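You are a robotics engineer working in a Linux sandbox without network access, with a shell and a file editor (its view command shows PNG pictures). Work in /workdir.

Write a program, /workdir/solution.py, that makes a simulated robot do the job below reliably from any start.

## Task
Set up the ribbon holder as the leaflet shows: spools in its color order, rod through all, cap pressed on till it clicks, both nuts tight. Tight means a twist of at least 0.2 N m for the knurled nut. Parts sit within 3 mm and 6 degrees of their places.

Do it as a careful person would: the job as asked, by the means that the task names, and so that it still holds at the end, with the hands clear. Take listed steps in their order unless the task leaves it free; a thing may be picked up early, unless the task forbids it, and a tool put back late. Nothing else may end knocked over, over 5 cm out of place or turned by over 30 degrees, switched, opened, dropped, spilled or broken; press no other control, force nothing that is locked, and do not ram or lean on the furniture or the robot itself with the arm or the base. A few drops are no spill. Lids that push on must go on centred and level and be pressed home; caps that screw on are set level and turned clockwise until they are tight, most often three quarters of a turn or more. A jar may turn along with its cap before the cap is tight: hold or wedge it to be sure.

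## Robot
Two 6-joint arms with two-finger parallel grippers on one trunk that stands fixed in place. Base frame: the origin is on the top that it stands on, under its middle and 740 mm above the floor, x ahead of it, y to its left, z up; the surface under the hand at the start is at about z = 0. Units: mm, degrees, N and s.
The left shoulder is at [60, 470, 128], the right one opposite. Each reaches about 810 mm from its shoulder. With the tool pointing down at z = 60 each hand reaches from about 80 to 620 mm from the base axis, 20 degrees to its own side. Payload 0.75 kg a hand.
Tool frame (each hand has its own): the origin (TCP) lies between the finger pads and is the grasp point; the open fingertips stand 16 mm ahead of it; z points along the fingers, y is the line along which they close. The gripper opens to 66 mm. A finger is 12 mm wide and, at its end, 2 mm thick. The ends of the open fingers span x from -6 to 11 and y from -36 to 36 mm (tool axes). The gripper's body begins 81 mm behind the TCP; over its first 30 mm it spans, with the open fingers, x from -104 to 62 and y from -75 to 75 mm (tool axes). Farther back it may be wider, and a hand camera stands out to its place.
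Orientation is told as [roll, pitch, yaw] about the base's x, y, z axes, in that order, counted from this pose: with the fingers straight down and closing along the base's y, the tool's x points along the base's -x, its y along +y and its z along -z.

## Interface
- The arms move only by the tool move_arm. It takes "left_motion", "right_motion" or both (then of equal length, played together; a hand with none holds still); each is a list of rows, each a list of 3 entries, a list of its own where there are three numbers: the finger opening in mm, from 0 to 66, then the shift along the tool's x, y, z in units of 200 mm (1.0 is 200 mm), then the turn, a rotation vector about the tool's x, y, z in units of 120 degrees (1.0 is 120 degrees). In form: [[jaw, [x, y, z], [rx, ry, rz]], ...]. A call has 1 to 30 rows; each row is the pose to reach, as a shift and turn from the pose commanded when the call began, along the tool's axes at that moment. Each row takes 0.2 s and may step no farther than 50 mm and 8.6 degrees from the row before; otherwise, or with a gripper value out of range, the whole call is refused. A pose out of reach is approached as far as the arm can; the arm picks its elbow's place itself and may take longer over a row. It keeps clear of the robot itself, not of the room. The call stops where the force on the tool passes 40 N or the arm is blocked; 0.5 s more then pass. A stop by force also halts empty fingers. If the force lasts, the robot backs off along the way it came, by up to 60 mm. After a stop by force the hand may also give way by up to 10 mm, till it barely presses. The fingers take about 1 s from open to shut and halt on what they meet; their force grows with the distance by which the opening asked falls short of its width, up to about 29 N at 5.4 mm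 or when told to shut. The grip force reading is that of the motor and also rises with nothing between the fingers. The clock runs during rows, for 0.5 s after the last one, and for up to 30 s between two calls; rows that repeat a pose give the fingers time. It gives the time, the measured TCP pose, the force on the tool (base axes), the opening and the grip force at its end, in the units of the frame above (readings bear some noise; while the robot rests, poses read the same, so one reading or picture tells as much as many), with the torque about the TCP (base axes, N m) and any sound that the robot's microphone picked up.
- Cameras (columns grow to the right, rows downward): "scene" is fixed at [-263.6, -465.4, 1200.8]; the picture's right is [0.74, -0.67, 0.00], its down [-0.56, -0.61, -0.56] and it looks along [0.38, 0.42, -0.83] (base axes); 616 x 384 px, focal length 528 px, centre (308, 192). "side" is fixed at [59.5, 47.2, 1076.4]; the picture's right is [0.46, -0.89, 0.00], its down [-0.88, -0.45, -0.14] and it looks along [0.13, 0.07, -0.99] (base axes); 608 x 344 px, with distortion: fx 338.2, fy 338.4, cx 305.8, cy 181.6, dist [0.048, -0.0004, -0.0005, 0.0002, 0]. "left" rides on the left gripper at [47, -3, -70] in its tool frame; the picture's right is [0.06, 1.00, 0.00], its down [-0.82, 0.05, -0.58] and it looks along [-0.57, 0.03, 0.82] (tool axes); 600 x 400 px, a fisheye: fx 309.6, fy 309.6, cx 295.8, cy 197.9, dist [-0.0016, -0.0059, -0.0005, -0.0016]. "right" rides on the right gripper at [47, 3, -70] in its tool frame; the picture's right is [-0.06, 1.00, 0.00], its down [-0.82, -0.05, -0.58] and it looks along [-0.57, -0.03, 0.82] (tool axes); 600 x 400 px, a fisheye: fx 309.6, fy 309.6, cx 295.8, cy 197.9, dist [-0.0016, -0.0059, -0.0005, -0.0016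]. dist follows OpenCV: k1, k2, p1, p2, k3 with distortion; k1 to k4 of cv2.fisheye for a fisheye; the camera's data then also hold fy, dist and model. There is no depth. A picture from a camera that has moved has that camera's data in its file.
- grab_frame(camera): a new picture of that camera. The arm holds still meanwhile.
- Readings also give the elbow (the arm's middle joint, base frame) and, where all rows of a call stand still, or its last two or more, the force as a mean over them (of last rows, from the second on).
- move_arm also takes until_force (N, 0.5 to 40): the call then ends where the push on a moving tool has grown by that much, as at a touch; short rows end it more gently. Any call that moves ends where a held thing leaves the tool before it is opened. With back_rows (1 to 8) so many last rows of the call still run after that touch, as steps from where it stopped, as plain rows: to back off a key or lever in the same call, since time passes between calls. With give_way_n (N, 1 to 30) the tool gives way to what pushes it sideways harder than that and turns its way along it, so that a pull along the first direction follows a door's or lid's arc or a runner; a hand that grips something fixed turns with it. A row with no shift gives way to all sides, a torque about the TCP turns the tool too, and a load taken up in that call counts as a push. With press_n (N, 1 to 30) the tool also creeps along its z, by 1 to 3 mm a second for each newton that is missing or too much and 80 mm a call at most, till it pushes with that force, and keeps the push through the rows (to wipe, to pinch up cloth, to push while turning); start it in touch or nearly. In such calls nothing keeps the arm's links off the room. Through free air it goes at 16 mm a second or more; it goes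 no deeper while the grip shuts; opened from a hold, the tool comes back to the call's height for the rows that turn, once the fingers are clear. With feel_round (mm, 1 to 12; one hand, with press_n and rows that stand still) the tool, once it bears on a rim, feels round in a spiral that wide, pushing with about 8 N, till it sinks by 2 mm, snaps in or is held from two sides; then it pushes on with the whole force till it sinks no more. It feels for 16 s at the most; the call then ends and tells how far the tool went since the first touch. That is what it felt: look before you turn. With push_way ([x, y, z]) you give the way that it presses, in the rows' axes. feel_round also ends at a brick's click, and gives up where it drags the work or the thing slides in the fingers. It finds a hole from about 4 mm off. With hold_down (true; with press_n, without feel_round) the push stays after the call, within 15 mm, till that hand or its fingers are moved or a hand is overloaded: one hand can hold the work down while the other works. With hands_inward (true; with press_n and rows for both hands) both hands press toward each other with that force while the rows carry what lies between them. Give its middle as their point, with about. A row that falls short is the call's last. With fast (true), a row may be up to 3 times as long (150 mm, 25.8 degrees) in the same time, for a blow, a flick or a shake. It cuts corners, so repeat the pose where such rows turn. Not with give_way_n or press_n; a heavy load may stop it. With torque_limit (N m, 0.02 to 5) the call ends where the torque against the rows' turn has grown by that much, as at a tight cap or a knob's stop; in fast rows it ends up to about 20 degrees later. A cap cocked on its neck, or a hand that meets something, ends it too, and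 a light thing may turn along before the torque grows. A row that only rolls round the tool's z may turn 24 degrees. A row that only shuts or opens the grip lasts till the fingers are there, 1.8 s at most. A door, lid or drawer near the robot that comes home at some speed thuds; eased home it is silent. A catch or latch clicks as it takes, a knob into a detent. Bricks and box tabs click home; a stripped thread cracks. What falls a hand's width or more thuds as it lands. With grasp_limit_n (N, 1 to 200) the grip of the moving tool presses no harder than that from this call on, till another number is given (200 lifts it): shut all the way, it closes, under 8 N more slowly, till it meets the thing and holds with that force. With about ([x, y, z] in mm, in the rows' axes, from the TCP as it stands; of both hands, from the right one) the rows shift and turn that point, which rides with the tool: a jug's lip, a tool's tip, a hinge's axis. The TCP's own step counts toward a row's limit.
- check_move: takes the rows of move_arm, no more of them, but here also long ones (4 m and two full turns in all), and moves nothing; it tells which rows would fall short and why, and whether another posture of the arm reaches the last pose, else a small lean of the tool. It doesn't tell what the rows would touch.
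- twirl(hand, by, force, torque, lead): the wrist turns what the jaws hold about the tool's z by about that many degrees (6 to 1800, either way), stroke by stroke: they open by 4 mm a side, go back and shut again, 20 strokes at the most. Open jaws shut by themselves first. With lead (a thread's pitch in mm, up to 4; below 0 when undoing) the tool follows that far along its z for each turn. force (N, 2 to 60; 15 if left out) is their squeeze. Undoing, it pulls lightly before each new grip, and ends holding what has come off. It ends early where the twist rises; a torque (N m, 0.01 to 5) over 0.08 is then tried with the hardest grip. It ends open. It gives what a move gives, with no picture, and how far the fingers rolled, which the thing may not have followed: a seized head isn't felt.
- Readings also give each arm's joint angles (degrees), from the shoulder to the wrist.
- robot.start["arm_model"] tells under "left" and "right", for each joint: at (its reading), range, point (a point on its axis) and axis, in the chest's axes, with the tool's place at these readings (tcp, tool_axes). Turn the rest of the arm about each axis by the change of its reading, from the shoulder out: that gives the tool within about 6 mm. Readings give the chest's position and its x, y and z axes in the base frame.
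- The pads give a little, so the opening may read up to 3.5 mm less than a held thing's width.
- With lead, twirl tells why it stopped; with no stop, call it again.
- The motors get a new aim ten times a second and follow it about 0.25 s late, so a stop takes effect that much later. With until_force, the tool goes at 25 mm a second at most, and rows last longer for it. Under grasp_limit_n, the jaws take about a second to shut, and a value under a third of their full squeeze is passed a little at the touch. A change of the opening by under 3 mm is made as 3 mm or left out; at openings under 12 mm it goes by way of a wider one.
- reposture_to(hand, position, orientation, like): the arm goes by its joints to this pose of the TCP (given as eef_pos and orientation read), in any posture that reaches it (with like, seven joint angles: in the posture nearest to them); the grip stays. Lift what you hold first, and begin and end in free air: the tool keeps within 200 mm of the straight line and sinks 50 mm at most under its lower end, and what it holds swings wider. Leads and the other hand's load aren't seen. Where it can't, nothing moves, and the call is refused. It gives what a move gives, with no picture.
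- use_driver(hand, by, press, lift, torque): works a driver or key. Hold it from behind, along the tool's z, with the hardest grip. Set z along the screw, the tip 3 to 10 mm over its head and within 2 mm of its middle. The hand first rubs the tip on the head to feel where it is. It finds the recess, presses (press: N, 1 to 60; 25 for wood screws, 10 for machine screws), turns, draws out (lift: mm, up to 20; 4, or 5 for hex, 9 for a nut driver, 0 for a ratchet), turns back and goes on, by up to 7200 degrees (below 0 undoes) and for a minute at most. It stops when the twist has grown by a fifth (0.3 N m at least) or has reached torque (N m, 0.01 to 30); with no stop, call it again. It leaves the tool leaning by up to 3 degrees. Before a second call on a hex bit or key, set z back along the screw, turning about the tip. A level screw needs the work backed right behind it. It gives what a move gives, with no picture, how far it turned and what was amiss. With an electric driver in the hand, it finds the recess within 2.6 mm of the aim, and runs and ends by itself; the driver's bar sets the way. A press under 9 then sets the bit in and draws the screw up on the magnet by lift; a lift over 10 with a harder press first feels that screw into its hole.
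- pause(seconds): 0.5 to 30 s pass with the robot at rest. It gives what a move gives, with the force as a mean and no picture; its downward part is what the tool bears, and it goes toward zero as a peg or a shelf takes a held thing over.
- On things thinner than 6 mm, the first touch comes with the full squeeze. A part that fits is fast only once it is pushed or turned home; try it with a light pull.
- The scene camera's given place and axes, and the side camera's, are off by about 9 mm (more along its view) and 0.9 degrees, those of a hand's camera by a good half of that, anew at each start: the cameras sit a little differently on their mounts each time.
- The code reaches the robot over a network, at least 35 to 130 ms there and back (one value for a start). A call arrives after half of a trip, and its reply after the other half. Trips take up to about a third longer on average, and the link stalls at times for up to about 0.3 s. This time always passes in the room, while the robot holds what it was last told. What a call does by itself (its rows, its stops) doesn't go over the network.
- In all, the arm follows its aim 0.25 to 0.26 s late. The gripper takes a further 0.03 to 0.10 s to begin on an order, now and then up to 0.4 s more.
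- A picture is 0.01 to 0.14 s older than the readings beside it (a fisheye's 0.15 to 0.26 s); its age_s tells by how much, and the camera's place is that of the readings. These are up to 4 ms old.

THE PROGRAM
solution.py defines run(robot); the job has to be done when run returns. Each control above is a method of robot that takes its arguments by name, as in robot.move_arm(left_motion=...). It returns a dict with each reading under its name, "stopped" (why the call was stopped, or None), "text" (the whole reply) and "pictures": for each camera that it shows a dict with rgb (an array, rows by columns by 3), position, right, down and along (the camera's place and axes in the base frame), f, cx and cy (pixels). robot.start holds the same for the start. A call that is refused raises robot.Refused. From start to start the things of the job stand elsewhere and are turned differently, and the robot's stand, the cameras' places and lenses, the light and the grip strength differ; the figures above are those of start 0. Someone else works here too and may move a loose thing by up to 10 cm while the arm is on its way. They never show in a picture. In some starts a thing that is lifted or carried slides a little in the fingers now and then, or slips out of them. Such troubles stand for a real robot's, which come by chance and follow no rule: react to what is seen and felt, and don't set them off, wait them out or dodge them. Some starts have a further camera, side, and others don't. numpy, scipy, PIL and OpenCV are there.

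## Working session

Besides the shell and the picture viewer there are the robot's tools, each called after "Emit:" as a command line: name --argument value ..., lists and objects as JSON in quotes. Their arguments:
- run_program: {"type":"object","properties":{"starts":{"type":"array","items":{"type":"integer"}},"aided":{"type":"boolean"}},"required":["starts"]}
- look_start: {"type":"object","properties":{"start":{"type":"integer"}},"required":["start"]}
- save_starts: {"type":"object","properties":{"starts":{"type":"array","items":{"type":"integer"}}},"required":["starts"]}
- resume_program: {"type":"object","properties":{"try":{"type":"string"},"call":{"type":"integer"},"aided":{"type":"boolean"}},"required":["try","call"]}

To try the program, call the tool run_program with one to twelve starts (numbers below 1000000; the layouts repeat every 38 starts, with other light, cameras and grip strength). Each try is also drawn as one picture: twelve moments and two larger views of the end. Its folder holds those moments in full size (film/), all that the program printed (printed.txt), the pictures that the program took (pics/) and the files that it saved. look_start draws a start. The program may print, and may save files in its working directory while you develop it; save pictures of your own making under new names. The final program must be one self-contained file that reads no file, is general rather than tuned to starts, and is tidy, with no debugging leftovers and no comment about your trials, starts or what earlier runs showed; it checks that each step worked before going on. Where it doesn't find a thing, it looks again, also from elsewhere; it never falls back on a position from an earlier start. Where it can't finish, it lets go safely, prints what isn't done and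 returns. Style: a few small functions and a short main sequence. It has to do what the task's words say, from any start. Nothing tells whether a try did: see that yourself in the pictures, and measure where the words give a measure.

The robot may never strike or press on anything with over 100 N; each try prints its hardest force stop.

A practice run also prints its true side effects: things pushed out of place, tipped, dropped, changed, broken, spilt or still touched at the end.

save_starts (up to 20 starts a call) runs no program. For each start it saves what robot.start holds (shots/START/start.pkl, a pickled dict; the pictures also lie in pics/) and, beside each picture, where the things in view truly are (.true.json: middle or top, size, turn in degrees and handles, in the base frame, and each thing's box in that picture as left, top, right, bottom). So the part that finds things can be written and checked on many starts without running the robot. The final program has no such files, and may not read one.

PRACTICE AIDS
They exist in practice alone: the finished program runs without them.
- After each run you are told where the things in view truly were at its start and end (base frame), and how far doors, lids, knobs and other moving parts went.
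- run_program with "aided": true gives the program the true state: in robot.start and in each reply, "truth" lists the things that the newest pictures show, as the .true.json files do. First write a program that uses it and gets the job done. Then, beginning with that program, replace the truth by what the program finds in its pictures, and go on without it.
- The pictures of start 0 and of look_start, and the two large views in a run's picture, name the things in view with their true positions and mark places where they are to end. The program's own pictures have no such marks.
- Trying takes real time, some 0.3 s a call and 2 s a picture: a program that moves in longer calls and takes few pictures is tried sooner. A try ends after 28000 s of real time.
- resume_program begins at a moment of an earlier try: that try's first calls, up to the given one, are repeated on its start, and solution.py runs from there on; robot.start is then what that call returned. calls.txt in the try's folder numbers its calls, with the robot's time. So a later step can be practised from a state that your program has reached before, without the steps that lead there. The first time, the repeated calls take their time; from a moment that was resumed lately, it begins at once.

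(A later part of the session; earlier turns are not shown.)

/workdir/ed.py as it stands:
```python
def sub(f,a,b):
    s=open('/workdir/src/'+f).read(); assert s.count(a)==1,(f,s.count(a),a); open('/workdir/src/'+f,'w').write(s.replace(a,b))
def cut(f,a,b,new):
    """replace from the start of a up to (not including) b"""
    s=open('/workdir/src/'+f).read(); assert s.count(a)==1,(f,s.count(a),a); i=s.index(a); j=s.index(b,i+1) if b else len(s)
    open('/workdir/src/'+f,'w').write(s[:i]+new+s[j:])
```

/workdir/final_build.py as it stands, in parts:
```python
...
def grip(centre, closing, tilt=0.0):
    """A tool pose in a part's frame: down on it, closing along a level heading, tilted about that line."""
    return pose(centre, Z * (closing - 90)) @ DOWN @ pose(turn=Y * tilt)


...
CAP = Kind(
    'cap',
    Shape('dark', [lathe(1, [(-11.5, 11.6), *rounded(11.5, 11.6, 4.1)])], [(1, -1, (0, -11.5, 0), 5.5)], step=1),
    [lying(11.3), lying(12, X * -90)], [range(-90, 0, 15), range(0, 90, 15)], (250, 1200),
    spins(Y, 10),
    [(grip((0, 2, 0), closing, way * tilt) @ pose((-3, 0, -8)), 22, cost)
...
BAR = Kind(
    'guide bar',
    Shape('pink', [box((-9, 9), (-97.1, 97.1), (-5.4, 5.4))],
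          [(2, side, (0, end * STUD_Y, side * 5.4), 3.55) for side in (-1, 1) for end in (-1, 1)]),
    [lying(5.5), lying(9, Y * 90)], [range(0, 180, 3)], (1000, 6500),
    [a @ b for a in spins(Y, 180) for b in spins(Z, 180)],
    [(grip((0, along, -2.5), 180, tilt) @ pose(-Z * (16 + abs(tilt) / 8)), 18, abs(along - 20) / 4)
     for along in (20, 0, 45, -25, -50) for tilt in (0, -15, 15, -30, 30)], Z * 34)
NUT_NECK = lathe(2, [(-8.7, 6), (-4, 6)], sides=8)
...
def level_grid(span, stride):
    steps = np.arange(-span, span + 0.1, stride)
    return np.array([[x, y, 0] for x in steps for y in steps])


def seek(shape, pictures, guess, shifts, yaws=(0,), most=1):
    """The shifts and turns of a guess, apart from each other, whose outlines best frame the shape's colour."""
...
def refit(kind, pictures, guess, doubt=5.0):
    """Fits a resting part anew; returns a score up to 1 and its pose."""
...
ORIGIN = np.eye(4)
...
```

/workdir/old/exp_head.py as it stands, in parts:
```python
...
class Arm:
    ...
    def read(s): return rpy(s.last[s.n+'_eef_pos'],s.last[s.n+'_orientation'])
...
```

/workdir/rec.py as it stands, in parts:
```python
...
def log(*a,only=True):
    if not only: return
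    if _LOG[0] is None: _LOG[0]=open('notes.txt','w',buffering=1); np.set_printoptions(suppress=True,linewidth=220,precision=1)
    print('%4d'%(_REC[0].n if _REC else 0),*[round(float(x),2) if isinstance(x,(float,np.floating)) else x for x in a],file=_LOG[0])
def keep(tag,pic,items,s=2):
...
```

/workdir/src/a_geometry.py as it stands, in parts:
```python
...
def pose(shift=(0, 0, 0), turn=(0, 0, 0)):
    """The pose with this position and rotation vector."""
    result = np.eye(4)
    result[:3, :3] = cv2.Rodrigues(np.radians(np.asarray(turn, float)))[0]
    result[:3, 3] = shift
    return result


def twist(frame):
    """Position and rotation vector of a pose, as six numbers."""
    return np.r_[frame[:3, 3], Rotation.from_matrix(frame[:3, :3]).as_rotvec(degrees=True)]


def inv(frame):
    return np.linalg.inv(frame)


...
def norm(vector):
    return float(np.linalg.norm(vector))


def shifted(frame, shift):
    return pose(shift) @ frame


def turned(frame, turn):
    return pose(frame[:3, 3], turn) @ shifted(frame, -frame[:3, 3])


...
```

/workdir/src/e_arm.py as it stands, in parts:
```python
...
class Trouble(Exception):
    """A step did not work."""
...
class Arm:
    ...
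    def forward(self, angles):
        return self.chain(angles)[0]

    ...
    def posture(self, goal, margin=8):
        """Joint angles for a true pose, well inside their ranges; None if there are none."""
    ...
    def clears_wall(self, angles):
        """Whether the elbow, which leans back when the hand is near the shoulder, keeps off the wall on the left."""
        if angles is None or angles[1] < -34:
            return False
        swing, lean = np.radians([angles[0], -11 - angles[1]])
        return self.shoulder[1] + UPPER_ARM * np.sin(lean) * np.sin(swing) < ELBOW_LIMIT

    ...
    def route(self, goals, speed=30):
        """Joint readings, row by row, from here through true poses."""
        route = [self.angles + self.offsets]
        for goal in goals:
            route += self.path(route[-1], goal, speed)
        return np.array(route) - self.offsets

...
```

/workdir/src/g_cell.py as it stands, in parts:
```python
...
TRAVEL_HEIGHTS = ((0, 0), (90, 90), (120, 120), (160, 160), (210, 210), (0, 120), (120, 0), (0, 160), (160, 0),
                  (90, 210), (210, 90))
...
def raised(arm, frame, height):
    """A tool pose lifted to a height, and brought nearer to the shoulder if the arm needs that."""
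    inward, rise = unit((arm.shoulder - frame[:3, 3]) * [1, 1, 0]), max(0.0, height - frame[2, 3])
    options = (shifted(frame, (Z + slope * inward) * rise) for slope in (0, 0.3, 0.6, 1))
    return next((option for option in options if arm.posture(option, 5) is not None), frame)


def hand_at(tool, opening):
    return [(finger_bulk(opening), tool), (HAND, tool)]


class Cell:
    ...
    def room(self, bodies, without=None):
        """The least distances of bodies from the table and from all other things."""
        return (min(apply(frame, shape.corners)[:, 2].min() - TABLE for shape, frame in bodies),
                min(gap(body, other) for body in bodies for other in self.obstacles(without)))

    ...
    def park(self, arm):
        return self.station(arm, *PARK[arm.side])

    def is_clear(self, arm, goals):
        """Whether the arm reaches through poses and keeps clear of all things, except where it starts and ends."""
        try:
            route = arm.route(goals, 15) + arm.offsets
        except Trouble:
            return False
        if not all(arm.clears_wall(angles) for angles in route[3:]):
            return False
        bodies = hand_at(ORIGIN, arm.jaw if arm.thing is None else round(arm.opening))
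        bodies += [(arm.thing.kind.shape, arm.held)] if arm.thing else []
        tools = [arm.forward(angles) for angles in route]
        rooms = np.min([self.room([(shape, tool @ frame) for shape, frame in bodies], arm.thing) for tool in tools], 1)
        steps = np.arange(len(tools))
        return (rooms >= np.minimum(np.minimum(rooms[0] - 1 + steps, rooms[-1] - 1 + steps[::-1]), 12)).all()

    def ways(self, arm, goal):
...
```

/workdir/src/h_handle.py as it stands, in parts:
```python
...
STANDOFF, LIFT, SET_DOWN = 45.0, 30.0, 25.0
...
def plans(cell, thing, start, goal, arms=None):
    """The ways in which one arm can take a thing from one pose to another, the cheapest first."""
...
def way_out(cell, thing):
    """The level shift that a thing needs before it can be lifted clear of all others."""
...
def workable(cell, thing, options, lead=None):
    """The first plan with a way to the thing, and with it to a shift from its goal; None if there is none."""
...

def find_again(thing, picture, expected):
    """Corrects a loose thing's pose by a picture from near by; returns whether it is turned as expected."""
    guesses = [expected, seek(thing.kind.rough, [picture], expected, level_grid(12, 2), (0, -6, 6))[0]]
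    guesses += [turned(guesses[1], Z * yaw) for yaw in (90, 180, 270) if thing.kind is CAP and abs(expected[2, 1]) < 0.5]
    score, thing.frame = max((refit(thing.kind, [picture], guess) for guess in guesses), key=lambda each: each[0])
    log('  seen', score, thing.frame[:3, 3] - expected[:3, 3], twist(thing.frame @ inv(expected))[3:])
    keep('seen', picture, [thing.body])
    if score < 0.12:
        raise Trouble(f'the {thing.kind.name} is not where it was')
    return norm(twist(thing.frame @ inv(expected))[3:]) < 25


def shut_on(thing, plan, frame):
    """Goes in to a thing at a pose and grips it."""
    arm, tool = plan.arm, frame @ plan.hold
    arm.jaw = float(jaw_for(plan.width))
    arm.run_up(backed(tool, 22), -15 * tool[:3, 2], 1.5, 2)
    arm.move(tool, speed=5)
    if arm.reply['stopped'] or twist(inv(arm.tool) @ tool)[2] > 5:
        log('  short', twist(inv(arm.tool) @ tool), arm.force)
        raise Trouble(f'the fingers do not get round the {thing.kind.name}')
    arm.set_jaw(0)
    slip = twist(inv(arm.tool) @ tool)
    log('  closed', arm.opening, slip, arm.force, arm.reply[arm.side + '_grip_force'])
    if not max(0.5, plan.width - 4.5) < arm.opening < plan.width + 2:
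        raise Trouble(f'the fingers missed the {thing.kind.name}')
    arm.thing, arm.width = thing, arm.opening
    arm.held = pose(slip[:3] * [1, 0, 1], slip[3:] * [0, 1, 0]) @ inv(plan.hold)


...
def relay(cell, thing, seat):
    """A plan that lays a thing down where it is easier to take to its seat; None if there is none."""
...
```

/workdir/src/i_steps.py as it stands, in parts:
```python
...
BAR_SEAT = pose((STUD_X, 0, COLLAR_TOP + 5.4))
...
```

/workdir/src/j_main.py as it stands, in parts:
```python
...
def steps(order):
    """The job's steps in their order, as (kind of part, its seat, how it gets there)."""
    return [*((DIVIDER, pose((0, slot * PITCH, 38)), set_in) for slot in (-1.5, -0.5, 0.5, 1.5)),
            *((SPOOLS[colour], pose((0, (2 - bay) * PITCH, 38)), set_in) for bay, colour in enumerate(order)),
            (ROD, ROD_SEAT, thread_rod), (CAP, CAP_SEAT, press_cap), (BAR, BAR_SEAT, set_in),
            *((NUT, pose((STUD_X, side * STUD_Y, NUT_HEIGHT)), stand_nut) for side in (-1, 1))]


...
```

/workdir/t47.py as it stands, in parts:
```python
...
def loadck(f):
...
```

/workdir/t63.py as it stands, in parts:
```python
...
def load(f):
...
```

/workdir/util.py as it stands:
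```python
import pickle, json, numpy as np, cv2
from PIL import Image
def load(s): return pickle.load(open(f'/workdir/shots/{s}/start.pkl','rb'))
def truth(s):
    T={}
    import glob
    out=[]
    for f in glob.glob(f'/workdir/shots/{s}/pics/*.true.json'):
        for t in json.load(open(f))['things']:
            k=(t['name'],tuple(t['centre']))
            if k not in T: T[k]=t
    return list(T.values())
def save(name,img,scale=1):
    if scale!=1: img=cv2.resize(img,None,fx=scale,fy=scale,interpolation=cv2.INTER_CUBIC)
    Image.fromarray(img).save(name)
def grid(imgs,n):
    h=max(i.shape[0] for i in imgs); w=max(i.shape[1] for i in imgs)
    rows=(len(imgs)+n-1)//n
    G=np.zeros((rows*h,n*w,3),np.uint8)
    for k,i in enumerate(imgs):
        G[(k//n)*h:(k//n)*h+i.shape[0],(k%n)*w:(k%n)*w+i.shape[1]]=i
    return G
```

```bash
cd /workdir && cat > t80.py <<'E'
from t47 import *
cell=loadck('runs/044_start41/ck0507.pkl'); cell.make_room=lambda a:None
thing=bar=[t for t in cell.loose if t.kind is BAR][0]
op=plans(cell,bar,bar.frame,BAR_SEAT)
for plan in op[:3]:
    arm = copy(plan.arm)
    lifted = arm.posture(shifted(plan.start @ plan.hold, way_out(cell, thing) + Z * LIFT), 0)
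    goal = shifted(plan.goal, BAR.lead) @ plan.hold
    print('lifted',lifted,'goal',arm.posture(goal),twist(goal))
    arm.angles = lifted - arm.offsets
    arm.thing, arm.held, arm.opening = thing, inv(plan.hold), plan.width
    for here,there in TRAVEL_HEIGHTS:
        goals=[raised(arm, arm.tool, here), raised(arm, goal, there), goal]
        try: route = arm.route(goals, 15) + arm.offsets
        except Trouble as e: print(here,there,e); continue
        bodies = hand_at(ORIGIN, round(arm.opening))+[(arm.thing.kind.shape, arm.held)]
        tools = [arm.forward(angles) for angles in route]
        rooms = np.min([cell.room([(shape, tool @ frame) for shape, frame in bodies], arm.thing) for tool in tools], 1)
        print(here,there,all(arm.clears_wall(a) for a in route[3:]),rooms.round().astype(int).tolist())
print(twist(cell.leaflet))
E
python t80.py
```

```text
lifted [ 44.21  38.26  67.12   0.23  74.55 -38.17] goal [ 60.43  23.56  87.29   0.25  68.99 -28.6 ] [-77.7  -45.    71.9  127.28 127.28   0.  ]
0 0 True [7, 7, -5, -4, -12, -13, -13, -12, -13, -5, 2, 12, 14, 14]
90 90 True [7, 7, 8, 13, 12, 11, 6, 5, 5, 5, 6, 10, 12, 15, 15, 15, 14]
120 120 True [7, 7, 8, 14, 15, 15, 15, 15, 15, 15, 15, 15, 15, 15, 15, 15, 15, 15, 15, 15, 14]
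160 160 True [7, 7, 8, 13, 15, 15, 15, 15, 15, 15, 15, 15, 15, 15, 15, 15, 15, 15, 15, 15, 15, 15, 15, 15, 15, 14]
210 210 True [7, 7, 8, 14, 15, 15, 15, 15, 15, 15, 15, 15, 15, 15, 15, 15, 15, 15, 15, 15, 15, 15, 15, 15, 15, 15, 15, 15, 15, 15, 15, 15, 14]
0 120 True [7, 7, -4, -4, -8, -11, -6, -1, 5, 12, 15, 15, 15, 15, 15, 15, 15, 14]
120 0 True [7, 7, 8, 14, 15, 15, 15, 15, 15, 15, 13, 9, 5, 7, 3, 12, 14, 14]
0 160 True [7, 7, -3, -5, -5, -1, 6, 14, 15, 15, 15, 15, 15, 15, 15, 15, 15, 15, 15, 15, 14]
160 0 True [7, 7, 8, 13, 15, 15, 15, 15, 15, 15, 15, 15, 15, 15, 15, 15, 15, 14, 9, 14, 14, 14]
90 210 True [7, 7, 8, 13, 15, 15, 15, 15, 15, 15, 15, 15, 15, 15, 15, 15, 15, 15, 15, 15, 15, 15, 15, 15, 15, 15, 14]
210 90 True [7, 7, 8, 14, 15, 15, 15, 15, 15, 15, 15, 15, 15, 15, 15, 15, 15, 15, 15, 15, 15, 15, 15, 15, 15, 15, 14]
lifted [ 44.53  39.1   65.58   0.28  75.17 142.14] goal [ 53.48   9.78 108.39   0.29  61.7  -35.6 ] [-77.7   50.    71.9  127.28 127.28   0.  ]
0 0 True [7, 7, 13, 7, 5, 0, -5, -12, -13, -13, -12, -12, -12, -11, -13, -13, -12, -10, -8, -9, -12, -13, -12, -11, -12, -13, -12, -13, -9, -5, 5, 14, 14]
90 90 True [7, 7, 8, 13, 15, 15, 15, 12, 8, 6, 5, 5, 5, 5, 5, 5, 5, 5, 5, 5, 5, 5, 5, 5, 5, 5, 5, 5, 5, 5, 5, 12, 12, 15, 15, 14]
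120 120 True [7, 7, 8, 14, 15, 15, 15, 15, 15, 15, 15, 15, 15, 15, 15, 15, 15, 15, 15, 15, 15, 15, 15, 15, 15, 15, 15, 15, 15, 15, 15, 15, 15, 15, 15, 15, 15, 15, 15, 14]
160 160 True [7, 7, 8, 13, 15, 15, 15, 15, 15, 15, 15, 15, 15, 15, 15, 15, 15, 15, 15, 15, 15, 15, 15, 15, 15, 15, 15, 15, 15, 15, 15, 15, 15, 15, 15, 15, 15, 15, 15, 15, 15, 15, 15, 15, 14]
210 210 True [7, 7, 8, 14, 15, 15, 15, 15, 15, 15, 15, 15, 15, 15, 15, 15, 15, 15, 15, 15, 15, 15, 15, 15, 15, 15, 15, 15, 15, 15, 15, 15, 15, 15, 15, 15, 15, 15, 15, 15, 15, 15, 15, 15, 15, 15, 15, 15, 15, 15, 15, 14]
0 120 True [7, 7, 15, 9, 5, 0, -5, -12, -13, -13, -12, -12, -9, -7, -5, -4, -1, 1, 4, 6, 8, 11, 13, 15, 15, 15, 15, 15, 15, 15, 15, 15, 15, 15, 15, 14]
120 0 True [7, 7, 8, 14, 15, 15, 15, 15, 15, 15, 15, 15, 15, 15, 15, 15, 15, 15, 14, 13, 11, 9, 8, 6, 5, 3, 1, 0, -2, -3, -5, -5, -5, -3, 5, 14, 14]
0 160 True [7, 7, 15, 12, 5, 0, -4, -9, -10, -7, -4, 0, 4, 7, 11, 15, 15, 15, 15, 15, 15, 15, 15, 15, 15, 15, 15, 15, 15, 15, 15, 15, 15, 15, 15, 15, 15, 14]
160 0 True [7, 7, 8, 13, 15, 15, 15, 15, 15, 15, 15, 15, 15, 15, 15, 15, 15, 15, 15, 15, 15, 15, 15, 15, 15, 15, 15, 15, 15, 13, 11, 8, 5, 2, -1, -2, 0, 5, 14, 14]
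90 210 True [7, 7, 8, 13, 15, 15, 15, 15, 15, 15, 15, 15, 15, 15, 15, 15, 15, 15, 15, 15, 15, 15, 15, 15, 15, 15, 15, 15, 15, 15, 15, 15, 15, 15, 15, 15, 15, 15, 15, 15, 15, 15, 15, 14]
210 90 True [7, 7, 8, 14, 15, 15, 15, 15, 15, 15, 15, 15, 15, 15, 15, 15, 15, 15, 15, 15, 15, 15, 15, 15, 15, 15, 15, 15, 15, 15, 15, 15, 15, 15, 15, 15, 15, 15, 15, 15, 15, 15, 15, 14]
lifted [ 46.23  44.45  56.84  -8.55  90.84 -35.31] goal [ 62.2   29.07  79.23  -6.47  85.01 -25.43] [ -77.7   -24.63   73.17 -119.27 -119.27  -15.7 ]
0 0 True [7, 7, -5, -4, -12, -13, -13, -13, -13, -5, 1, 12, 14, 14]
90 90 True [7, 7, 8, 12, 11, 9, 5, 4, 4, 4, 5, 10, 11, 15, 15, 15, 14]
120 120 True [7, 7, 8, 13, 15, 15, 15, 15, 15, 15, 15, 15, 15, 15, 15, 15, 15, 15, 15, 15, 14]
160 160 True [7, 7, 8, 13, 15, 15, 15, 15, 15, 15, 15, 15, 15, 15, 15, 15, 15, 15, 15, 15, 15, 15, 15, 15, 15, 14]
210 210 True [7, 5, 3, 10, 15, 15, 15, 15, 15, 15, 15, 15, 15, 15, 15, 15, 15, 15, 15, 15, 15, 15, 15, 15, 15, 15, 15, 15, 15, 15, 15, 14]
0 120 True [7, 7, -4, -4, -8, -12, -7, -2, 4, 11, 15, 15, 15, 15, 15, 15, 15, 14]
120 0 True [7, 7, 8, 13, 15, 15, 15, 15, 15, 15, 13, 8, 5, 7, 3, 12, 14, 14]
0 160 True [7, 7, -3, -5, -5, -1, 5, 14, 15, 15, 15, 15, 15, 15, 15, 15, 15, 15, 15, 15, 14]
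160 0 True [7, 7, 8, 13, 15, 15, 15, 15, 15, 15, 15, 15, 15, 15, 15, 15, 15, 14, 9, 14, 14, 14]
90 210 True [7, 7, 8, 12, 15, 15, 15, 15, 15, 15, 15, 15, 15, 15, 15, 15, 15, 15, 15, 15, 15, 15, 15, 15, 15, 15, 14]
210 90 True [7, 5, 3, 10, 15, 15, 15, 15, 15, 15, 15, 15, 15, 15, 15, 15, 15, 15, 15, 15, 15, 15, 15, 15, 15, 15, 14]
[136.86  -3.64   1.23   0.13   0.19   2.35]
```

```bash
cd /workdir && grep -v refused runs/044_start51/notes.txt | awk '$1>=514' | cut -c1-170 | head -120
```

```text
 514   holder 0.73 310 [-0.  -0.1  0.2 -0.   0.1  0. ]
 514   check cap 0.74 71 [-0.5  1.4 -0.2] [-0.3  0.6  1.6]
 514 CHECKPOINT {'order': ['red', 'orange', 'yellow', 'green', 'blue'], 'step': 11} real 1487 clock 833.1
 517 DRAG guide bar left [ 58.8  44.   26.1 161.1  70.7 -22.8] [30. 20.  0.]
 521   seen 0.0 [0. 0. 0.] [-0.  0.  0.]
 521 TROUBLE the guide bar is not where it was
 529   holder 0.8 198 [ 0.3 -0.1 -0.1  0.1  0.1 -0. ]
 529   check guide bar 0.0 0 [-0.  0.  0.] [-0.  0.  0.]
 588 find guide bar [(0.62, [57, 44, 4, 177])]
 588 find nut [(0.77, [-196, 62, 7, 5]), (0.76, [88, 251, 7, -4])]
 591 DRAG guide bar left [  59.3   43.2   25.9 -162.2  -71.2   23.2] [30. 10.  0.]
 595   seen 0.0 [0. 0. 0.] [ 0. -0.  0.]
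 595 TROUBLE the guide bar is not where it was
 603   holder 0.8 201 [ 0.4 -0.3 -0.1  0.1  0.1 -0. ]
 603   check guide bar 0.0 0 [ 0.  0. -0.] [-0. -0.  0.]
 662 find guide bar [(0.62, [58, 44, 4, 177])]
 662 find nut [(0.81, [-195, 62, 7, 0]), (0.73, [89, 250, 7, 2])]
 665 DRAG guide bar left [ 57.4  41.4  25.2 140.4 112.6   0. ] [30. 30.  0.]
 669   seen 0.0 [0. 0. 0.] [0. 0. 0.]
 669 TROUBLE the guide bar is not where it was
 677   holder 0.82 205 [ 0.2 -0.  -0.1  0.1  0.1 -0. ]
 677   check guide bar 0.0 0 [ 0.  0. -0.] [ 0. -0.  0.]
 736 find guide bar [(0.45, [58, 69, 6, -3])]
 736 find nut [(0.78, [89, 250, 7, -5]), (0.74, [-195, 62, 7, -1])]
 739 approach guide bar left cost 46 [  60.3  118.8   20.4  116.1 -122.1   15.2]
 743   seen 0.45 [-0.  -6.1 -0.7] [-0.1 -0.   0. ]
 744   run up 1 [0.7 0.2 0.9]
 746   closed 16.8 [ 0.2  0.5  0.5 -0.1 -0.2 -0.2] [ 1.2  0.8 -0.7] 29.9
 746   aside [0. 0. 0.]
 752   holder 0.6 55 [ 0.2  0.1  0.   0.  -0.  -0. ]
 752   sight 0.58 57 [ 0.2  0.3  0.3 -0.2  0.1 -0.1] 
 754   run up 2 [-0.  -0.5  0.2]
 755   going 14 [ 0.2 -0.3 15.  -0.2 -0.1 -0.2] [-0.3 -1.   3.9]
 756   going 6 [ 0.4  0.1  7.4  0.1 -0.2 -0. ] [ 0.1 -0.5  3.8]
 757   going -1 [ 0.4  0.1  3.8  0.1 -0.2  0. ] [-0.3  1.  12.7]
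 760   holder 0.59 56 [ 0.3  0.2  0.3  0.1 -0.  -0.1]
 760   sight 0.59 55 [-1.  -0.1 -0.  -0.   6.1  0.3] 
 761   run up 1 [-0.2 -0.3 -2. ]
 762   going 14 [-0.2 -0.2 19.1  0.1 -0.   0.2] [ 0.1 -2.  17.3]
 765   holder 0.66 57 [0.5 0.1 0.5 0.  0.  0. ]
 765   sight 0.6 59 [-0.6  0.1  0.2  0.   0.1 -0.1] 
 766   run up 1 [ 0.3 -0.5  1. ]
 767   going 14 [ 0.4 -0.8 15.7 -0.1 -0.2 -0.1] [ 1.1 -1.4  3.8]
 768   going 6 [ 0.1 -0.1  5.1  0.2 -0.  -0.1] [1.4 0.5 3.2]
 769   going -1 [-0.  -0.2  2.8 -0.  -0.1 -0.1] [ 1.  -2.  14.8]
 772   holder 0.62 58 [ 0.4 -0.   0.6  0.  -0.   0. ]
 772   sight 0.6 58 [-0.9 -0.  -0.4  0.   6.6  0.1] 
 773   run up 1 [ 0.1 -0.5 -0.6]
 774   going 14 [ 0.3 -1.2 19.  -0.2 -0.2 -0.1] [ 1.4 -0.9 16.7]
 777   holder 0.67 54 [ 0.2  0.2  0.4  0.  -0.   0. ]
 777   sight 0.6 58 [-0.5  0.   0.2 -0.   0.2 -0. ] 
 778   run up 1 [-0.2  0.2  0.8]
 779   going 14 [-0.1 -0.2 14.9  0.  -0.1 -0.1] [ 0.1 -1.   5.1]
 780   going 6 [ 0.3  0.   7.4 -0.2 -0.2 -0. ] [ 0.8 -0.2  3.9]
 781   going -1 [ 0.4 -0.   3.2 -0.4 -0.3  0. ] [-2.8  4.9  7.5]
 784   holder 0.67 56 [ 0.4  0.   0.5  0.  -0.   0.1]
 784   sight 0.6 59 [-1.2  0.   0.2 -0.   7.  -0.1] 
 785   run up 1 [ 0.2  0.6 -1.3]
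 786   going 14 [ 0.6 -0.1 18.6 -0.2  0.  -0. ] [ 1.   1.7 17.5]
 789   holder 0.62 51 [ 0.3 -0.   0.6  0.  -0.   0. ]
 789   sight 0.6 58 [-0.8  0.   0.3 -0.   0.5 -0. ] 
 790   run up 1 [-0.   0.3 -0.8]
 791   going 14 [ 0.9 -0.2 14.9 -0.3 -0.2  0.2] [ 1.6 -1.   3.2]
 792   going 6 [ 0.6 -0.7  7.7 -0.3 -0.2  0.1] [0.7 0.  4.4]
 793   going -1 [ 0.8 -1.2  2.7 -0.4 -0.3  0. ] [-0.8  1.2 10.2]
 796   holder 0.65 53 [ 0.4  0.1  0.5  0.  -0.   0. ]
 796   sight 0.59 55 [-0.8 -0.  -0.2  0.   7.   0.1] 
 797   run up 1 [ 0.3 -0.   0.4]
 798   going 14 [ 0.5 -0.7 18.7 -0.3 -0.3 -0. ] [-1.6  1.7 14.7]
 801   holder 0.62 51 [ 0.5  0.1  0.4  0.  -0.  -0. ]
 801   sight 0.59 57 [-0.6  0.   0.3  0.   0.2 -0. ] 
 802   run up 1 [0.4 0.  0.4]
 803   going 14 [ 0.5 -0.6 15.  -0.1 -0.  -0.2] [ 1.3 -1.3  4.1]
 804   going 6 [-0.1 -0.7  7.4 -0.3  0.  -0.3] [ 0.9 -1.7  4.7]
 805   going -1 [ 0.8 -0.6  2.9 -0.5 -0.3  0.1] [ 0.   0.7 12.6]
 808   holder 0.66 52 [ 0.3  0.2  0.6  0.  -0.   0.1]
 808   sight 0.59 55 [-1.2  0.  -0.1  0.   7.1  0.1] 
 809   run up 1 [ 0.1 -0.2  0.7]
 810   going 14 [ 0.6 -1.5 18.5 -0.6 -0.2 -0.1] [-0.9  2.3 13.9]
 813   holder 0.69 58 [ 0.6  0.4  0.5 -0.  -0.   0. ]
 813   sight 0.59 56 [-1.   0.1  0.7 -0.   0.6 -0.1] 
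 814   run up 1 [ 0.1 -0.   0.3]
 815   going 14 [-0.  -0.1 15.3 -0.2 -0.1  0.1] [ 0.9 -0.8  4.7]
 816   going 6 [-0.1  0.2  7.4 -0.1 -0.1 -0.1] [0.3 1.5 6.4]
 817   going -1 [-0.3  0.1  2.7 -0.3  0.1 -0.2] [-3.2  6.7 12.3]
 820   holder 0.65 55 [ 0.6  0.5  0.4  0.  -0.   0. ]
 820   sight 0.57 52 [-0.6 -0.1 -0.8  0.1  7.   0.1] 
 821   run up 1 [-0.6  0.5  0.1]
 822   going 14 [-0.1 -0.3 15.3 -0.3 -0.   0.2] [ 0.4 -0.1  3.5]
 823   going 6 [-0.5 -0.4  7.  -0.3 -0.1  0. ] [ 0.6 -0.1  5.6]
 824   going -1 [-0.6 -0.7  2.9 -0.5  0.  -0. ] [-2.6  6.8 11.9]
 825 TROUBLE the guide bar does not go in
 831   holder 0.0 0 [0. 0. 0. 0. 0. 0.]
 831   sight 0.64 55 [-0.9 -0.  -0.4  0.   7.1  0. ] 
 833   laid [ 0.2  0.7  0.   0.2 -0.   0.1] [0.  0.8 2.6]
 841   holder 0.83 205 [ 0.4  0.2 -0.   0.1  0.  -0. ]
 841   check guide bar 0.0 0 [ 0. -0.  0.] [-0.  0.  0.]
 900 find guide bar [(0.85, [-72, -221, 4, 0])]
 900 find nut [(0.77, [-196, 62, 7, 4]), (0.76, [88, 250, 7, -3])]
 903 approach guide bar left cost 16 [ -72.5 -176.2   17.9 -127.6  126.6   -0.2]
 907   seen 0.97 [-0.2 -1.3 -0.4] [ 0.  -0.  -0.1]
 908   run up 1 [0.5 0.  0.1]
 910   closed 16.8 [-0.2  0.5  0.7 -0.1 -0.2  0. ] [ 0.9 -0.7  0.7] 30.0
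 910   aside [0. 0. 0.]
 916   holder 0.65 53 [ 0.4  0.1 -0.   0.  -0.  -0. ]
 916   sight 1.0 98 [-0.6  0.2  0.  -0.2  0.1  0.1] 
 917   run up 1 [-0.3  0.  -1.5]
 918   going 14 [ 0.  -0.3 14.3  0.2  0.  -0.1] [ 0.7 -0.4  2.9]
 919   going 6 [-0.   0.   5.   0.1 -0.  -0.2] [ 0.9 -1.3  2.9]
 920   going -1 [-0.9 -0.3 -0.2  0.   0.2 -0.1] [-0.4 -1.2  2.7]
 922   holder 0.71 51 [ 0.2  0.2  0.2  0.   0.  -0. ]
 922   sight 1.0 92 [ 0.5 -0.  -0.2 -0.  -0.2  0. ] 
 922   down [-0.7 -0.  -0.6 -0.2  0.2 -0.1] [-0.6 -0.1  8.7]
 927   holder 0.9 190 [ 0.4  0.4 -0.1  0.1 -0.  -0. ]
 927   check guide bar 0.99 116 [-0.8  0.  -0.4] [-0.7 -0.3 -0.1]
 927 CHECKPOINT {'order': ['red', 'orange', 'yellow', 'green', 'blue'], 'step': 12} real 2879 clock 1475.1
 928 approach nut left cost 4 [  90.6  249.6   18.4  -28.8 -177.7    0. ]
 932   seen 0.7 [0.1 0.5 0.2] [-0.  -0.  -3.9]
 933   run up 1 [-0.1 -0.4  0.6]
 935   closed 26.0 [-0.   1.1 -0.1 -0.3  0.  -0.1] [-1.2  0.2 -0.8] 30.3
```

```bash
cd /workdir && ls runs/044_start51 | grep -E "k0(74|75|76|91).*jpg"; python show.py 2 0.6 '044_start51/k0743*jpg' '044_start51/k0752*jpg' '044_start51/k0760*jpg' '044_start51/k0916*jpg'; cat show.py
```

```text
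k0743_seen.jpg
k0752_sight.jpg
k0760_sight.jpg
k0765_sight.jpg
k0916_sight.jpg
import sys,glob
from util import *
from PIL import Image
fs=[]
for a in sys.argv[3:]: fs+=sorted(glob.glob('/workdir/runs/'+a))
ims=[np.array(Image.open(f).convert('RGB')) for f in fs]
for im,f in zip(ims,fs): cv2.putText(im,f[14:],(10,30),0,1,(255,255,0),2)
save('/workdir/v/a.png',grid(ims,int(sys.argv[1])),float(sys.argv[2]))
```

View /workdir/v/a.png

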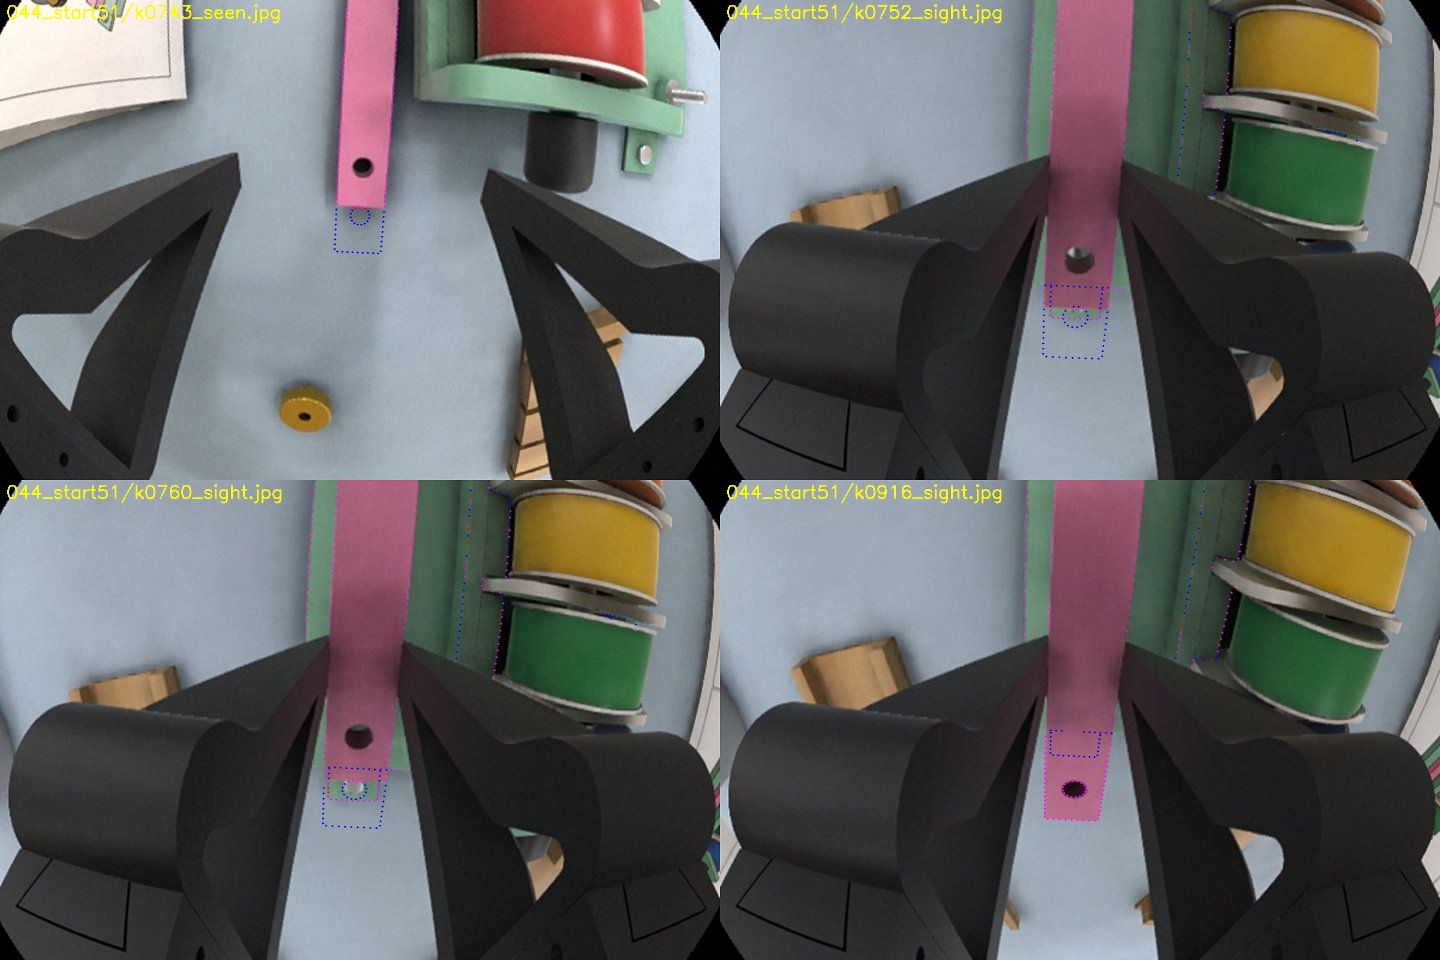

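```bash
cd /workdir && cp -r src old/src_044 && cat > p1.py <<'E'
from ed import *
sub('g_cell','''        steps = np.arange(len(tools))
        return (rooms >= np.minimum(np.minimum(rooms[0] - 1 + steps, rooms[-1] - 1 + steps[::-1]), 12)).all()
''','''        needs = rooms[0] - 1 + rows_aside(tools), rooms[-1] - 1 + rows_aside(tools[::-1])[::-1]
        return (rooms >= np.minimum(np.minimum(*needs), 12)).all()
''')
sub('g_cell','''def hand_at(tool, opening):''','''def rows_aside(tools):
    """For each of a row of poses, how many so far were not plumb over the first."""
    return np.cumsum([norm(np.delete(twist(tool @ inv(tools[0])), 2)) > 2 for tool in tools])


def hand_at(tool, opening):''')
cut('h_handle','def find_again(','def shut_on(','''def find_again(thing, picture, expected):
    """Corrects a loose thing's pose by a picture from near by; returns whether it is turned as expected."""
    kind = thing.kind
    near = seek(kind.rough, [picture], expected, level_grid(12, 2), (0, -6, 6))[0]
    guesses = [(1.0, expected), (1.0, near)]
    if kind is CAP and abs(expected[2, 1]) < 0.5:
        guesses += [(1.0, turned(near, Z * yaw)) for yaw in (90, 180, 270)]
    if kind is BAR:
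        guesses += [(0.8, near @ pose(Y * slide)) for slide in (-36, -24, -12, 12, 24, 36)]
    fits = [(trust, *refit(kind, [picture], guess)) for trust, guess in guesses]
    _, score, thing.frame = max(fits, key=lambda each: each[0] * each[1])
    log('  seen', score, thing.frame[:3, 3] - expected[:3, 3], twist(thing.frame @ inv(expected))[3:])
    keep('seen', picture, [thing.body])
    if score < 0.12:
        raise Trouble(f'the {kind.name} is not where it was')
    return norm(twist(thing.frame @ inv(expected))[3:]) < 25


''')
E
cat ed.py; python p1.py; ls shots | head -50 | tr '\n' ' '; ls shots/3 shots/3/pics; python - <<'E'
import json,glob
f=glob.glob('/workdir/shots/3/**/*scene.true.json',recursive=True)[0]
print(open(f).read()[:1500])
E
```

```text
def sub(f,a,b):
    s=open('/workdir/src/'+f).read(); assert s.count(a)==1,(f,s.count(a),a); open('/workdir/src/'+f,'w').write(s.replace(a,b))
def cut(f,a,b,new):
    """replace from the start of a up to (not including) b"""
    s=open('/workdir/src/'+f).read(); assert s.count(a)==1,(f,s.count(a),a); i=s.index(a); j=s.index(b,i+1) if b else len(s)
    open('/workdir/src/'+f,'w').write(s[:i]+new+s[j:])
0 1 10 11 12 13 14 15 16 17 18 19 2 20 21 22 23 24 25 26 27 28 29 3 30 31 32 33 34 35 36 37 38 39 4 5 6 7 8 9 shots/3:
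pics
start.pkl

shots/3/pics:
000_left.json
000_left.png
000_left.true.json
000_right.json
000_right.png
000_right.true.json
000_scene.json
000_scene.png
000_scene.true.json
000_side.json
000_side.png
000_side.true.json
{"time_s": 0.0, "things": [{"name": "spool divider", "centre": [291.0, 377.0, 27.0], "size": [4.0, 69.0, 44.0], "yaw": -120.0, "tilt": 0, "foot_top_z": [5.0, 49.0], "box": [197, 146, 226, 161]}, {"name": "spool divider", "centre": [274.0, 348.0, 27.0], "size": [4.0, 69.0, 44.0], "yaw": -120.0, "tilt": 0, "foot_top_z": [5.0, 49.0], "box": [196, 154, 225, 169]}, {"name": "spool divider", "centre": [256.0, 319.0, 27.0], "size": [4.0, 69.0, 44.0], "yaw": -120.0, "tilt": 0, "foot_top_z": [5.0, 49.0], "box": [194, 161, 224, 177]}, {"name": "spool divider", "centre": [239.0, 289.0, 27.0], "size": [4.0, 69.0, 44.0], "yaw": -120.0, "tilt": 0, "foot_top_z": [5.0, 49.0], "box": [193, 170, 223, 186]}, {"name": "small ribbon spool", "centre": [168.0, -154.0, 33.0], "size": [56.0, 56.0, 28.0], "yaw": -163.0, "tilt": 90, "foot_top_z": [4.0, 62.0], "box": [262, 294, 294, 330]}, {"name": "small ribbon spool", "centre": [118.0, 3.0, 33.0], "size": [56.0, 56.0, 28.0], "yaw": -163.0, "tilt": 90, "foot_top_z": [4.0, 62.0], "box": [199, 253, 230, 286]}, {"name": "small ribbon spool", "centre": [185.0, -206.0, 33.0], "size": [56.0, 56.0, 28.0], "yaw": -163.0, "tilt": 90, "foot_top_z": [4.0, 62.0], "box": [286, 312, 303, 346]}, {"name": "small ribbon spool", "centre": [135.0, -49.0, 33.0], "size": [56.0, 56.0, 28.0], "yaw": -163.0, "tilt": 90, "foot_top_z": [4.0, 62.0], "box": [219, 266, 250, 300]}, {"name": "small ribbon spool", "centre": [151.0, -101.0, 33.0], "size": [56.0, 56.0, 28.0], "yaw": -1Traceback (most recent call last):
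  File "/workdir/p1.py", line 2, in <module>
    sub('g_cell','''        steps = np.arange(len(tools))
    ~~~^^^^^^^^^^^^^^^^^^^^^^^^^^^^^^^^^^^^^^^^^^^^^^^^^^
            return (rooms >= np.minimum(np.minimum(rooms[0] - 1 + steps, rooms[-1] - 1 + steps[::-1]), 12)).all()
            ^^^^^^^^^^^^^^^^^^^^^^^^^^^^^^^^^^^^^^^^^^^^^^^^^^^^^^^^^^^^^^^^^^^^^^^^^^^^^^^^^^^^^^^^^^^^^^^^^^^^^
    ''','''        needs = rooms[0] - 1 + rows_aside(tools), rooms[-1] - 1 + rows_aside(tools[::-1])[::-1]
    ^^^^^^^^^^^^^^^^^^^^^^^^^^^^^^^^^^^^^^^^^^^^^^^^^^^^^^^^^^^^^^^^^^^^^^^^^^^^^^^^^^^^^^^^^^^^^^^^^^^^^^
            return (rooms >= np.minimum(np.minimum(*needs), 12)).all()
            ^^^^^^^^^^^^^^^^^^^^^^^^^^^^^^^^^^^^^^^^^^^^^^^^^^^^^^^^^^
    ''')
    ^^^^
  File "/workdir/ed.py", line 2, in sub
    s=open('/workdir/src/'+f).read(); assert s.count(a)==1,(f,s.count(a),a); open('/workdir/src/'+f,'w').write(s.replace(a,b))
      ~~~~^^^^^^^^^^^^^^^^^^^
FileNotFoundError: [Errno 2] No such file or directory: '/workdir/src/g_cell'
```

```bash
cd /workdir && sed -i "s#'/workdir/src/'+f#'/workdir/src/'+f.removesuffix('.py')+'.py'#g" ed.py && python p1.py && python - <<'E'
import json,glob
for n in range(38):
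    T=json.load(open(f'/workdir/shots/{n}/pics/000_scene.true.json'))['things']
    if n==0: print({t['name'] for t in T})
    h=[t for t in T if 'holder' in t['name']]
    b=[t for t in T if 'bar' in t['name']]
    print(n,[(t['centre'],t['yaw']) for t in h],[(t['centre'],t['yaw']) for t in b])
E
```

```text
{'small ribbon spool', 'rod cap', 'spool divider', 'guide bar', 'spool cradle', 'divider block', 'spool rod', 'knurled nut'}
0 [] [([436.0, 134.0, 6.0], -96.0)]
1 [] [([434.0, 89.0, 6.0], 85.0)]
2 [] [([420.0, 71.0, 6.0], 78.0)]
3 [] [([415.0, 139.0, 6.0], -83.0)]
4 [] [([450.0, 72.0, 6.0], 97.0)]
5 [] [([423.0, 141.0, 6.0], -81.0)]
6 [] [([432.0, 138.0, 6.0], -104.0)]
7 [] [([447.0, 149.0, 6.0], -87.0)]
8 [] [([429.0, 186.0, 6.0], 86.0)]
9 [] [([197.0, 60.0, 6.0], 125.0)]
10 [] [([423.0, 43.0, 6.0], -85.0)]
11 [] [([427.0, 346.0, 6.0], 84.0)]
12 [] [([471.0, 146.0, 6.0], -88.0)]
13 [] [([405.0, 155.0, 6.0], 87.0)]
14 [] [([436.0, 74.0, 6.0], -98.0)]
15 [] [([586.0, 322.0, 6.0], 22.0)]
16 [] [([411.0, 59.0, 6.0], -83.0)]
17 [] [([447.0, 171.0, 6.0], -94.0)]
18 [] [([431.0, 93.0, 6.0], -75.0)]
19 [] [([388.0, 233.0, 6.0], 7.0)]
20 [] [([407.0, 138.0, 6.0], -90.0)]
21 [] [([291.0, -187.0, 6.0], -67.0)]
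22 [] [([452.0, 204.0, 6.0], -89.0)]
23 [] [([124.0, 120.0, 6.0], 2.0)]
24 [] [([370.0, -67.0, 6.0], -116.0)]
25 [] [([437.0, 81.0, 6.0], 102.0)]
26 [] [([507.0, 385.0, 6.0], -46.0)]
27 [] [([436.0, 179.0, 6.0], -101.0)]
28 [] [([433.0, 46.0, 6.0], 111.0)]
29 [] [([197.0, 1.0, 6.0], -92.0)]
30 [] [([350.0, -137.0, 6.0], 100.0)]
31 [] [([435.0, 25.0, 6.0], 105.0)]
32 [] [([435.0, 41.0, 6.0], -87.0)]
33 [] [([437.0, 156.0, 6.0], -88.0)]
34 [] [([318.0, -224.0, 6.0], 84.0)]
35 [] [([310.0, -34.0, 6.0], -7.0)]
36 [] [([457.0, 1.0, 6.0], -83.0)]
37 [] [([423.0, 82.0, 6.0], -88.0)]
```

```bash
cd /workdir && python - <<'E'
from ed import *
sub('c_parts','''    [(grip((0, along, -2.5), 180, tilt) @ pose(-Z * (16 + abs(tilt) / 8)), 18, abs(along - 20) / 4)
     for along in (20, 0, 45, -25, -50) for tilt in (0, -15, 15, -30, 30)], Z * 34)''','''    [(grip((0, along, -2.5), 180, tilt) @ pose(-Z * (16 + abs(tilt) / 8)), 18, cost)
     for along, cost in ((20, 0), (0, 5), (45, 6), (-25, 11), (-50, 17), (72, 90), (-72, 95))
     for tilt in (0, -15, 15, -30, 30)], Z * 34)''')
E
cat > t81.py <<'E'
from t47 import *
import json,time,multiprocessing as mp
log=lambda *a,**k:None
import dv; dv.log=log
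def job(n):
    rng=np.random.default_rng(n); out=[]
    T=json.load(open(f'/workdir/shots/{n}/pics/000_scene.true.json'))['things']
    b=[t for t in T if 'bar' in t['name']][0]
    hy={6:160,20:160,11:210}.get(n,110)
    for rep in range(3):
        cell=loadck('runs/044_start51/ck0514.pkl'); cell.make_room=lambda a:None
        for a in cell.arms: a.base=pose(Y*(110-hy))@a.base; a.angles=a.posture(cell.park(a))-a.offsets
        thing=[t for t in cell.loose if t.kind is BAR][0]; cell.loose=[thing]; cell.fixed=cell.fixed[:2]
        thing.frame=pose((b['centre'][0]-348+rng.normal()*1.2,b['centre'][1]-hy+rng.normal(),4.2),Z*(b['yaw']+90+rng.normal()*.5))
        t0=time.time()
        options=plans(cell,thing,thing.frame,BAR_SEAT)
        plan=workable(cell,thing,[p for p in options if p.cost<90],BAR.lead); how='direct'
        if not plan: plan=relay(cell,thing,BAR_SEAT); how='relay'
        if not plan: plan=workable(cell,thing,options,BAR.lead); how='last'
        out.append((how,round(plan.cost),round(plan.hold[1,3]),round(time.time()-t0)) if plan else 'DRAG')
    return n,b['centre'][:2],b['yaw'],out
with mp.Pool(6) as p:
    for r in p.imap(job,[3,13,16,20,2,5,10,37,19,8,6,11,33]): print(r,flush=True)
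E
nproc; OMP_NUM_THREADS=1 python t81.py
```

```text
2
(3, [415.0, 139.0], -83.0, [('direct', 14, 45, 14), ('direct', 17, 45, 15), ('direct', 49, 50, 16)])
(13, [405.0, 155.0], 87.0, [('relay', 133, -77, 158), ('relay', 130, -77, 77), ('relay', 130, -77, 75)])
(16, [411.0, 59.0], -83.0, [('relay', 107, 72, 159), ('relay', 128, -77, 79), ('relay', 105, 72, 73)])
(20, [407.0, 138.0], -90.0, ['DRAG', 'DRAG', 'DRAG'])
(2, [420.0, 71.0], 78.0, [('direct', 12, 20, 16), ('direct', 15, 20, 17), ('direct', 13, 20, 15)])
(5, [423.0, 141.0], -81.0, [('direct', 8, 20, 15), ('direct', 7, 20, 15), ('direct', 8, 20, 15)])
(10, [423.0, 43.0], -85.0, [('direct', 15, 20, 16), ('direct', 14, 20, 16), ('direct', 14, 20, 17)])
(37, [423.0, 82.0], -88.0, [('direct', 6, 20, 15), ('direct', 7, 20, 16), ('direct', 10, 20, 16)])
(19, [388.0, 233.0], 7.0, [('direct', 11, 45, 9), ('direct', 13, 45, 9), ('direct', 12, 45, 9)])
(8, [429.0, 186.0], 86.0, [('direct', 7, 20, 9), ('direct', 6, 20, 9), ('direct', 6, 20, 8)])
(6, [432.0, 138.0], -104.0, [('direct', 7, 20, 14), ('direct', 7, 20, 14), ('direct', 7, 20, 13)])
(11, [427.0, 346.0], 84.0, [('direct', 7, 20, 8), ('direct', 7, 20, 9), ('direct', 7, 20, 9)])
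(33, [437.0, 156.0], -88.0, [('direct', 4, 20, 16), ('direct', 4, 20, 14), ('direct', 4, 20, 11)])
```

```bash
cd /workdir && for d in runs/*_start20 runs/*_start13 runs/*_start16 runs/*_start33; do echo == $d $(tail -1 $d/printed.txt | cut -c1-80); grep -E "find guide|approach guide|DRAG|on top|dragged|aside" $d/notes.txt | grep -v "aside \[0. 0. 0.\]" | cut -c1-140| head -12; done
```

```text
== runs/036_start20 FAILED Trouble('no hand can get at the guide bar')
 113 find guide bar [(0.61, [59, -23, 5, 0])]
 585 find guide bar [(0.54, [59, -23, 5, 0])]
 645 find guide bar [(0.64, [59, -23, 5, 0])]
 705 find guide bar [(0.77, [59, -22, 5, 0])]
 765 find guide bar [(0.56, [59, -23, 5, 0])]
 825 find guide bar [(0.65, [59, -23, 4, 0])]
 885 find guide bar [(0.79, [59, -22, 5, 0])]
== runs/037_start20 DONE
 517 DRAG guide bar left [ 61.9 -23.4  26.3  20.7 178.8   0. ] [30.  0.  0.]
 522   on top [-1.3  0.  -0.6 -0.1 -0.  -0.1] [-0.5 -0.6 16.3]
 523   dragged [-29.6   4.3  -0.4   0.1  -0.3   0.2] [-9.3  7.3  6.4]
 526 approach guide bar left cost 4 [  88.3  -44.1   17.7 -127.8 -126.7    0.1]
== runs/036_start13 FAILED Trouble('no hand can get at the guide bar')
 113 find guide bar [(0.61, [58, 44, 4, -3])]
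 629 find guide bar [(0.6, [57, 44, 5, -3])]
 689 find guide bar [(0.61, [58, 44, 5, 177])]
 749 find guide bar [(0.64, [57, 44, 4, -3])]
 809 find guide bar [(0.59, [58, 44, 4, -3])]
 869 find guide bar [(0.58, [58, 44, 4, 177])]
 929 find guide bar [(0.64, [57, 44, 5, -3])]
== runs/036_start16 DONE
 113 find guide bar [(0.69, [63, -52, 5, 7])]
 535 find guide bar [(0.69, [63, -52, 6, 7])]
 676 approach guide bar right cost 55 [  69.5 -106.2   20.5 -127.   111.8   16.8]
== runs/041_start33 DONE
 113 find guide bar [(0.96, [89, 46, 4, 2])]
 646 find guide bar [(0.98, [89, 45, 4, 2])]
 695 approach guide bar left cost 4 [ 89.9  25.3  17.2 124.6 129.7   0.1]
 774 find guide bar [(0.78, [116, 39, 4, 176])]
 777 DRAG guide bar left [114.4  36.6  25.4  54.7 156.4   7.2] [-30.   0.   0.]
 782   on top [-3.3 -0.2 -1.1 -0.2 -0.8  0.3] [ 1.3 -0.7 10.5]
 783   dragged [ 21.6 -19.4  -4.7  -0.1  -0.5   0.2] [ 6.1 -5.6 -2. ]
 786 approach guide bar left cost 6 [ 85.7  17.1  16.9 131.3 123.    0.1]
```

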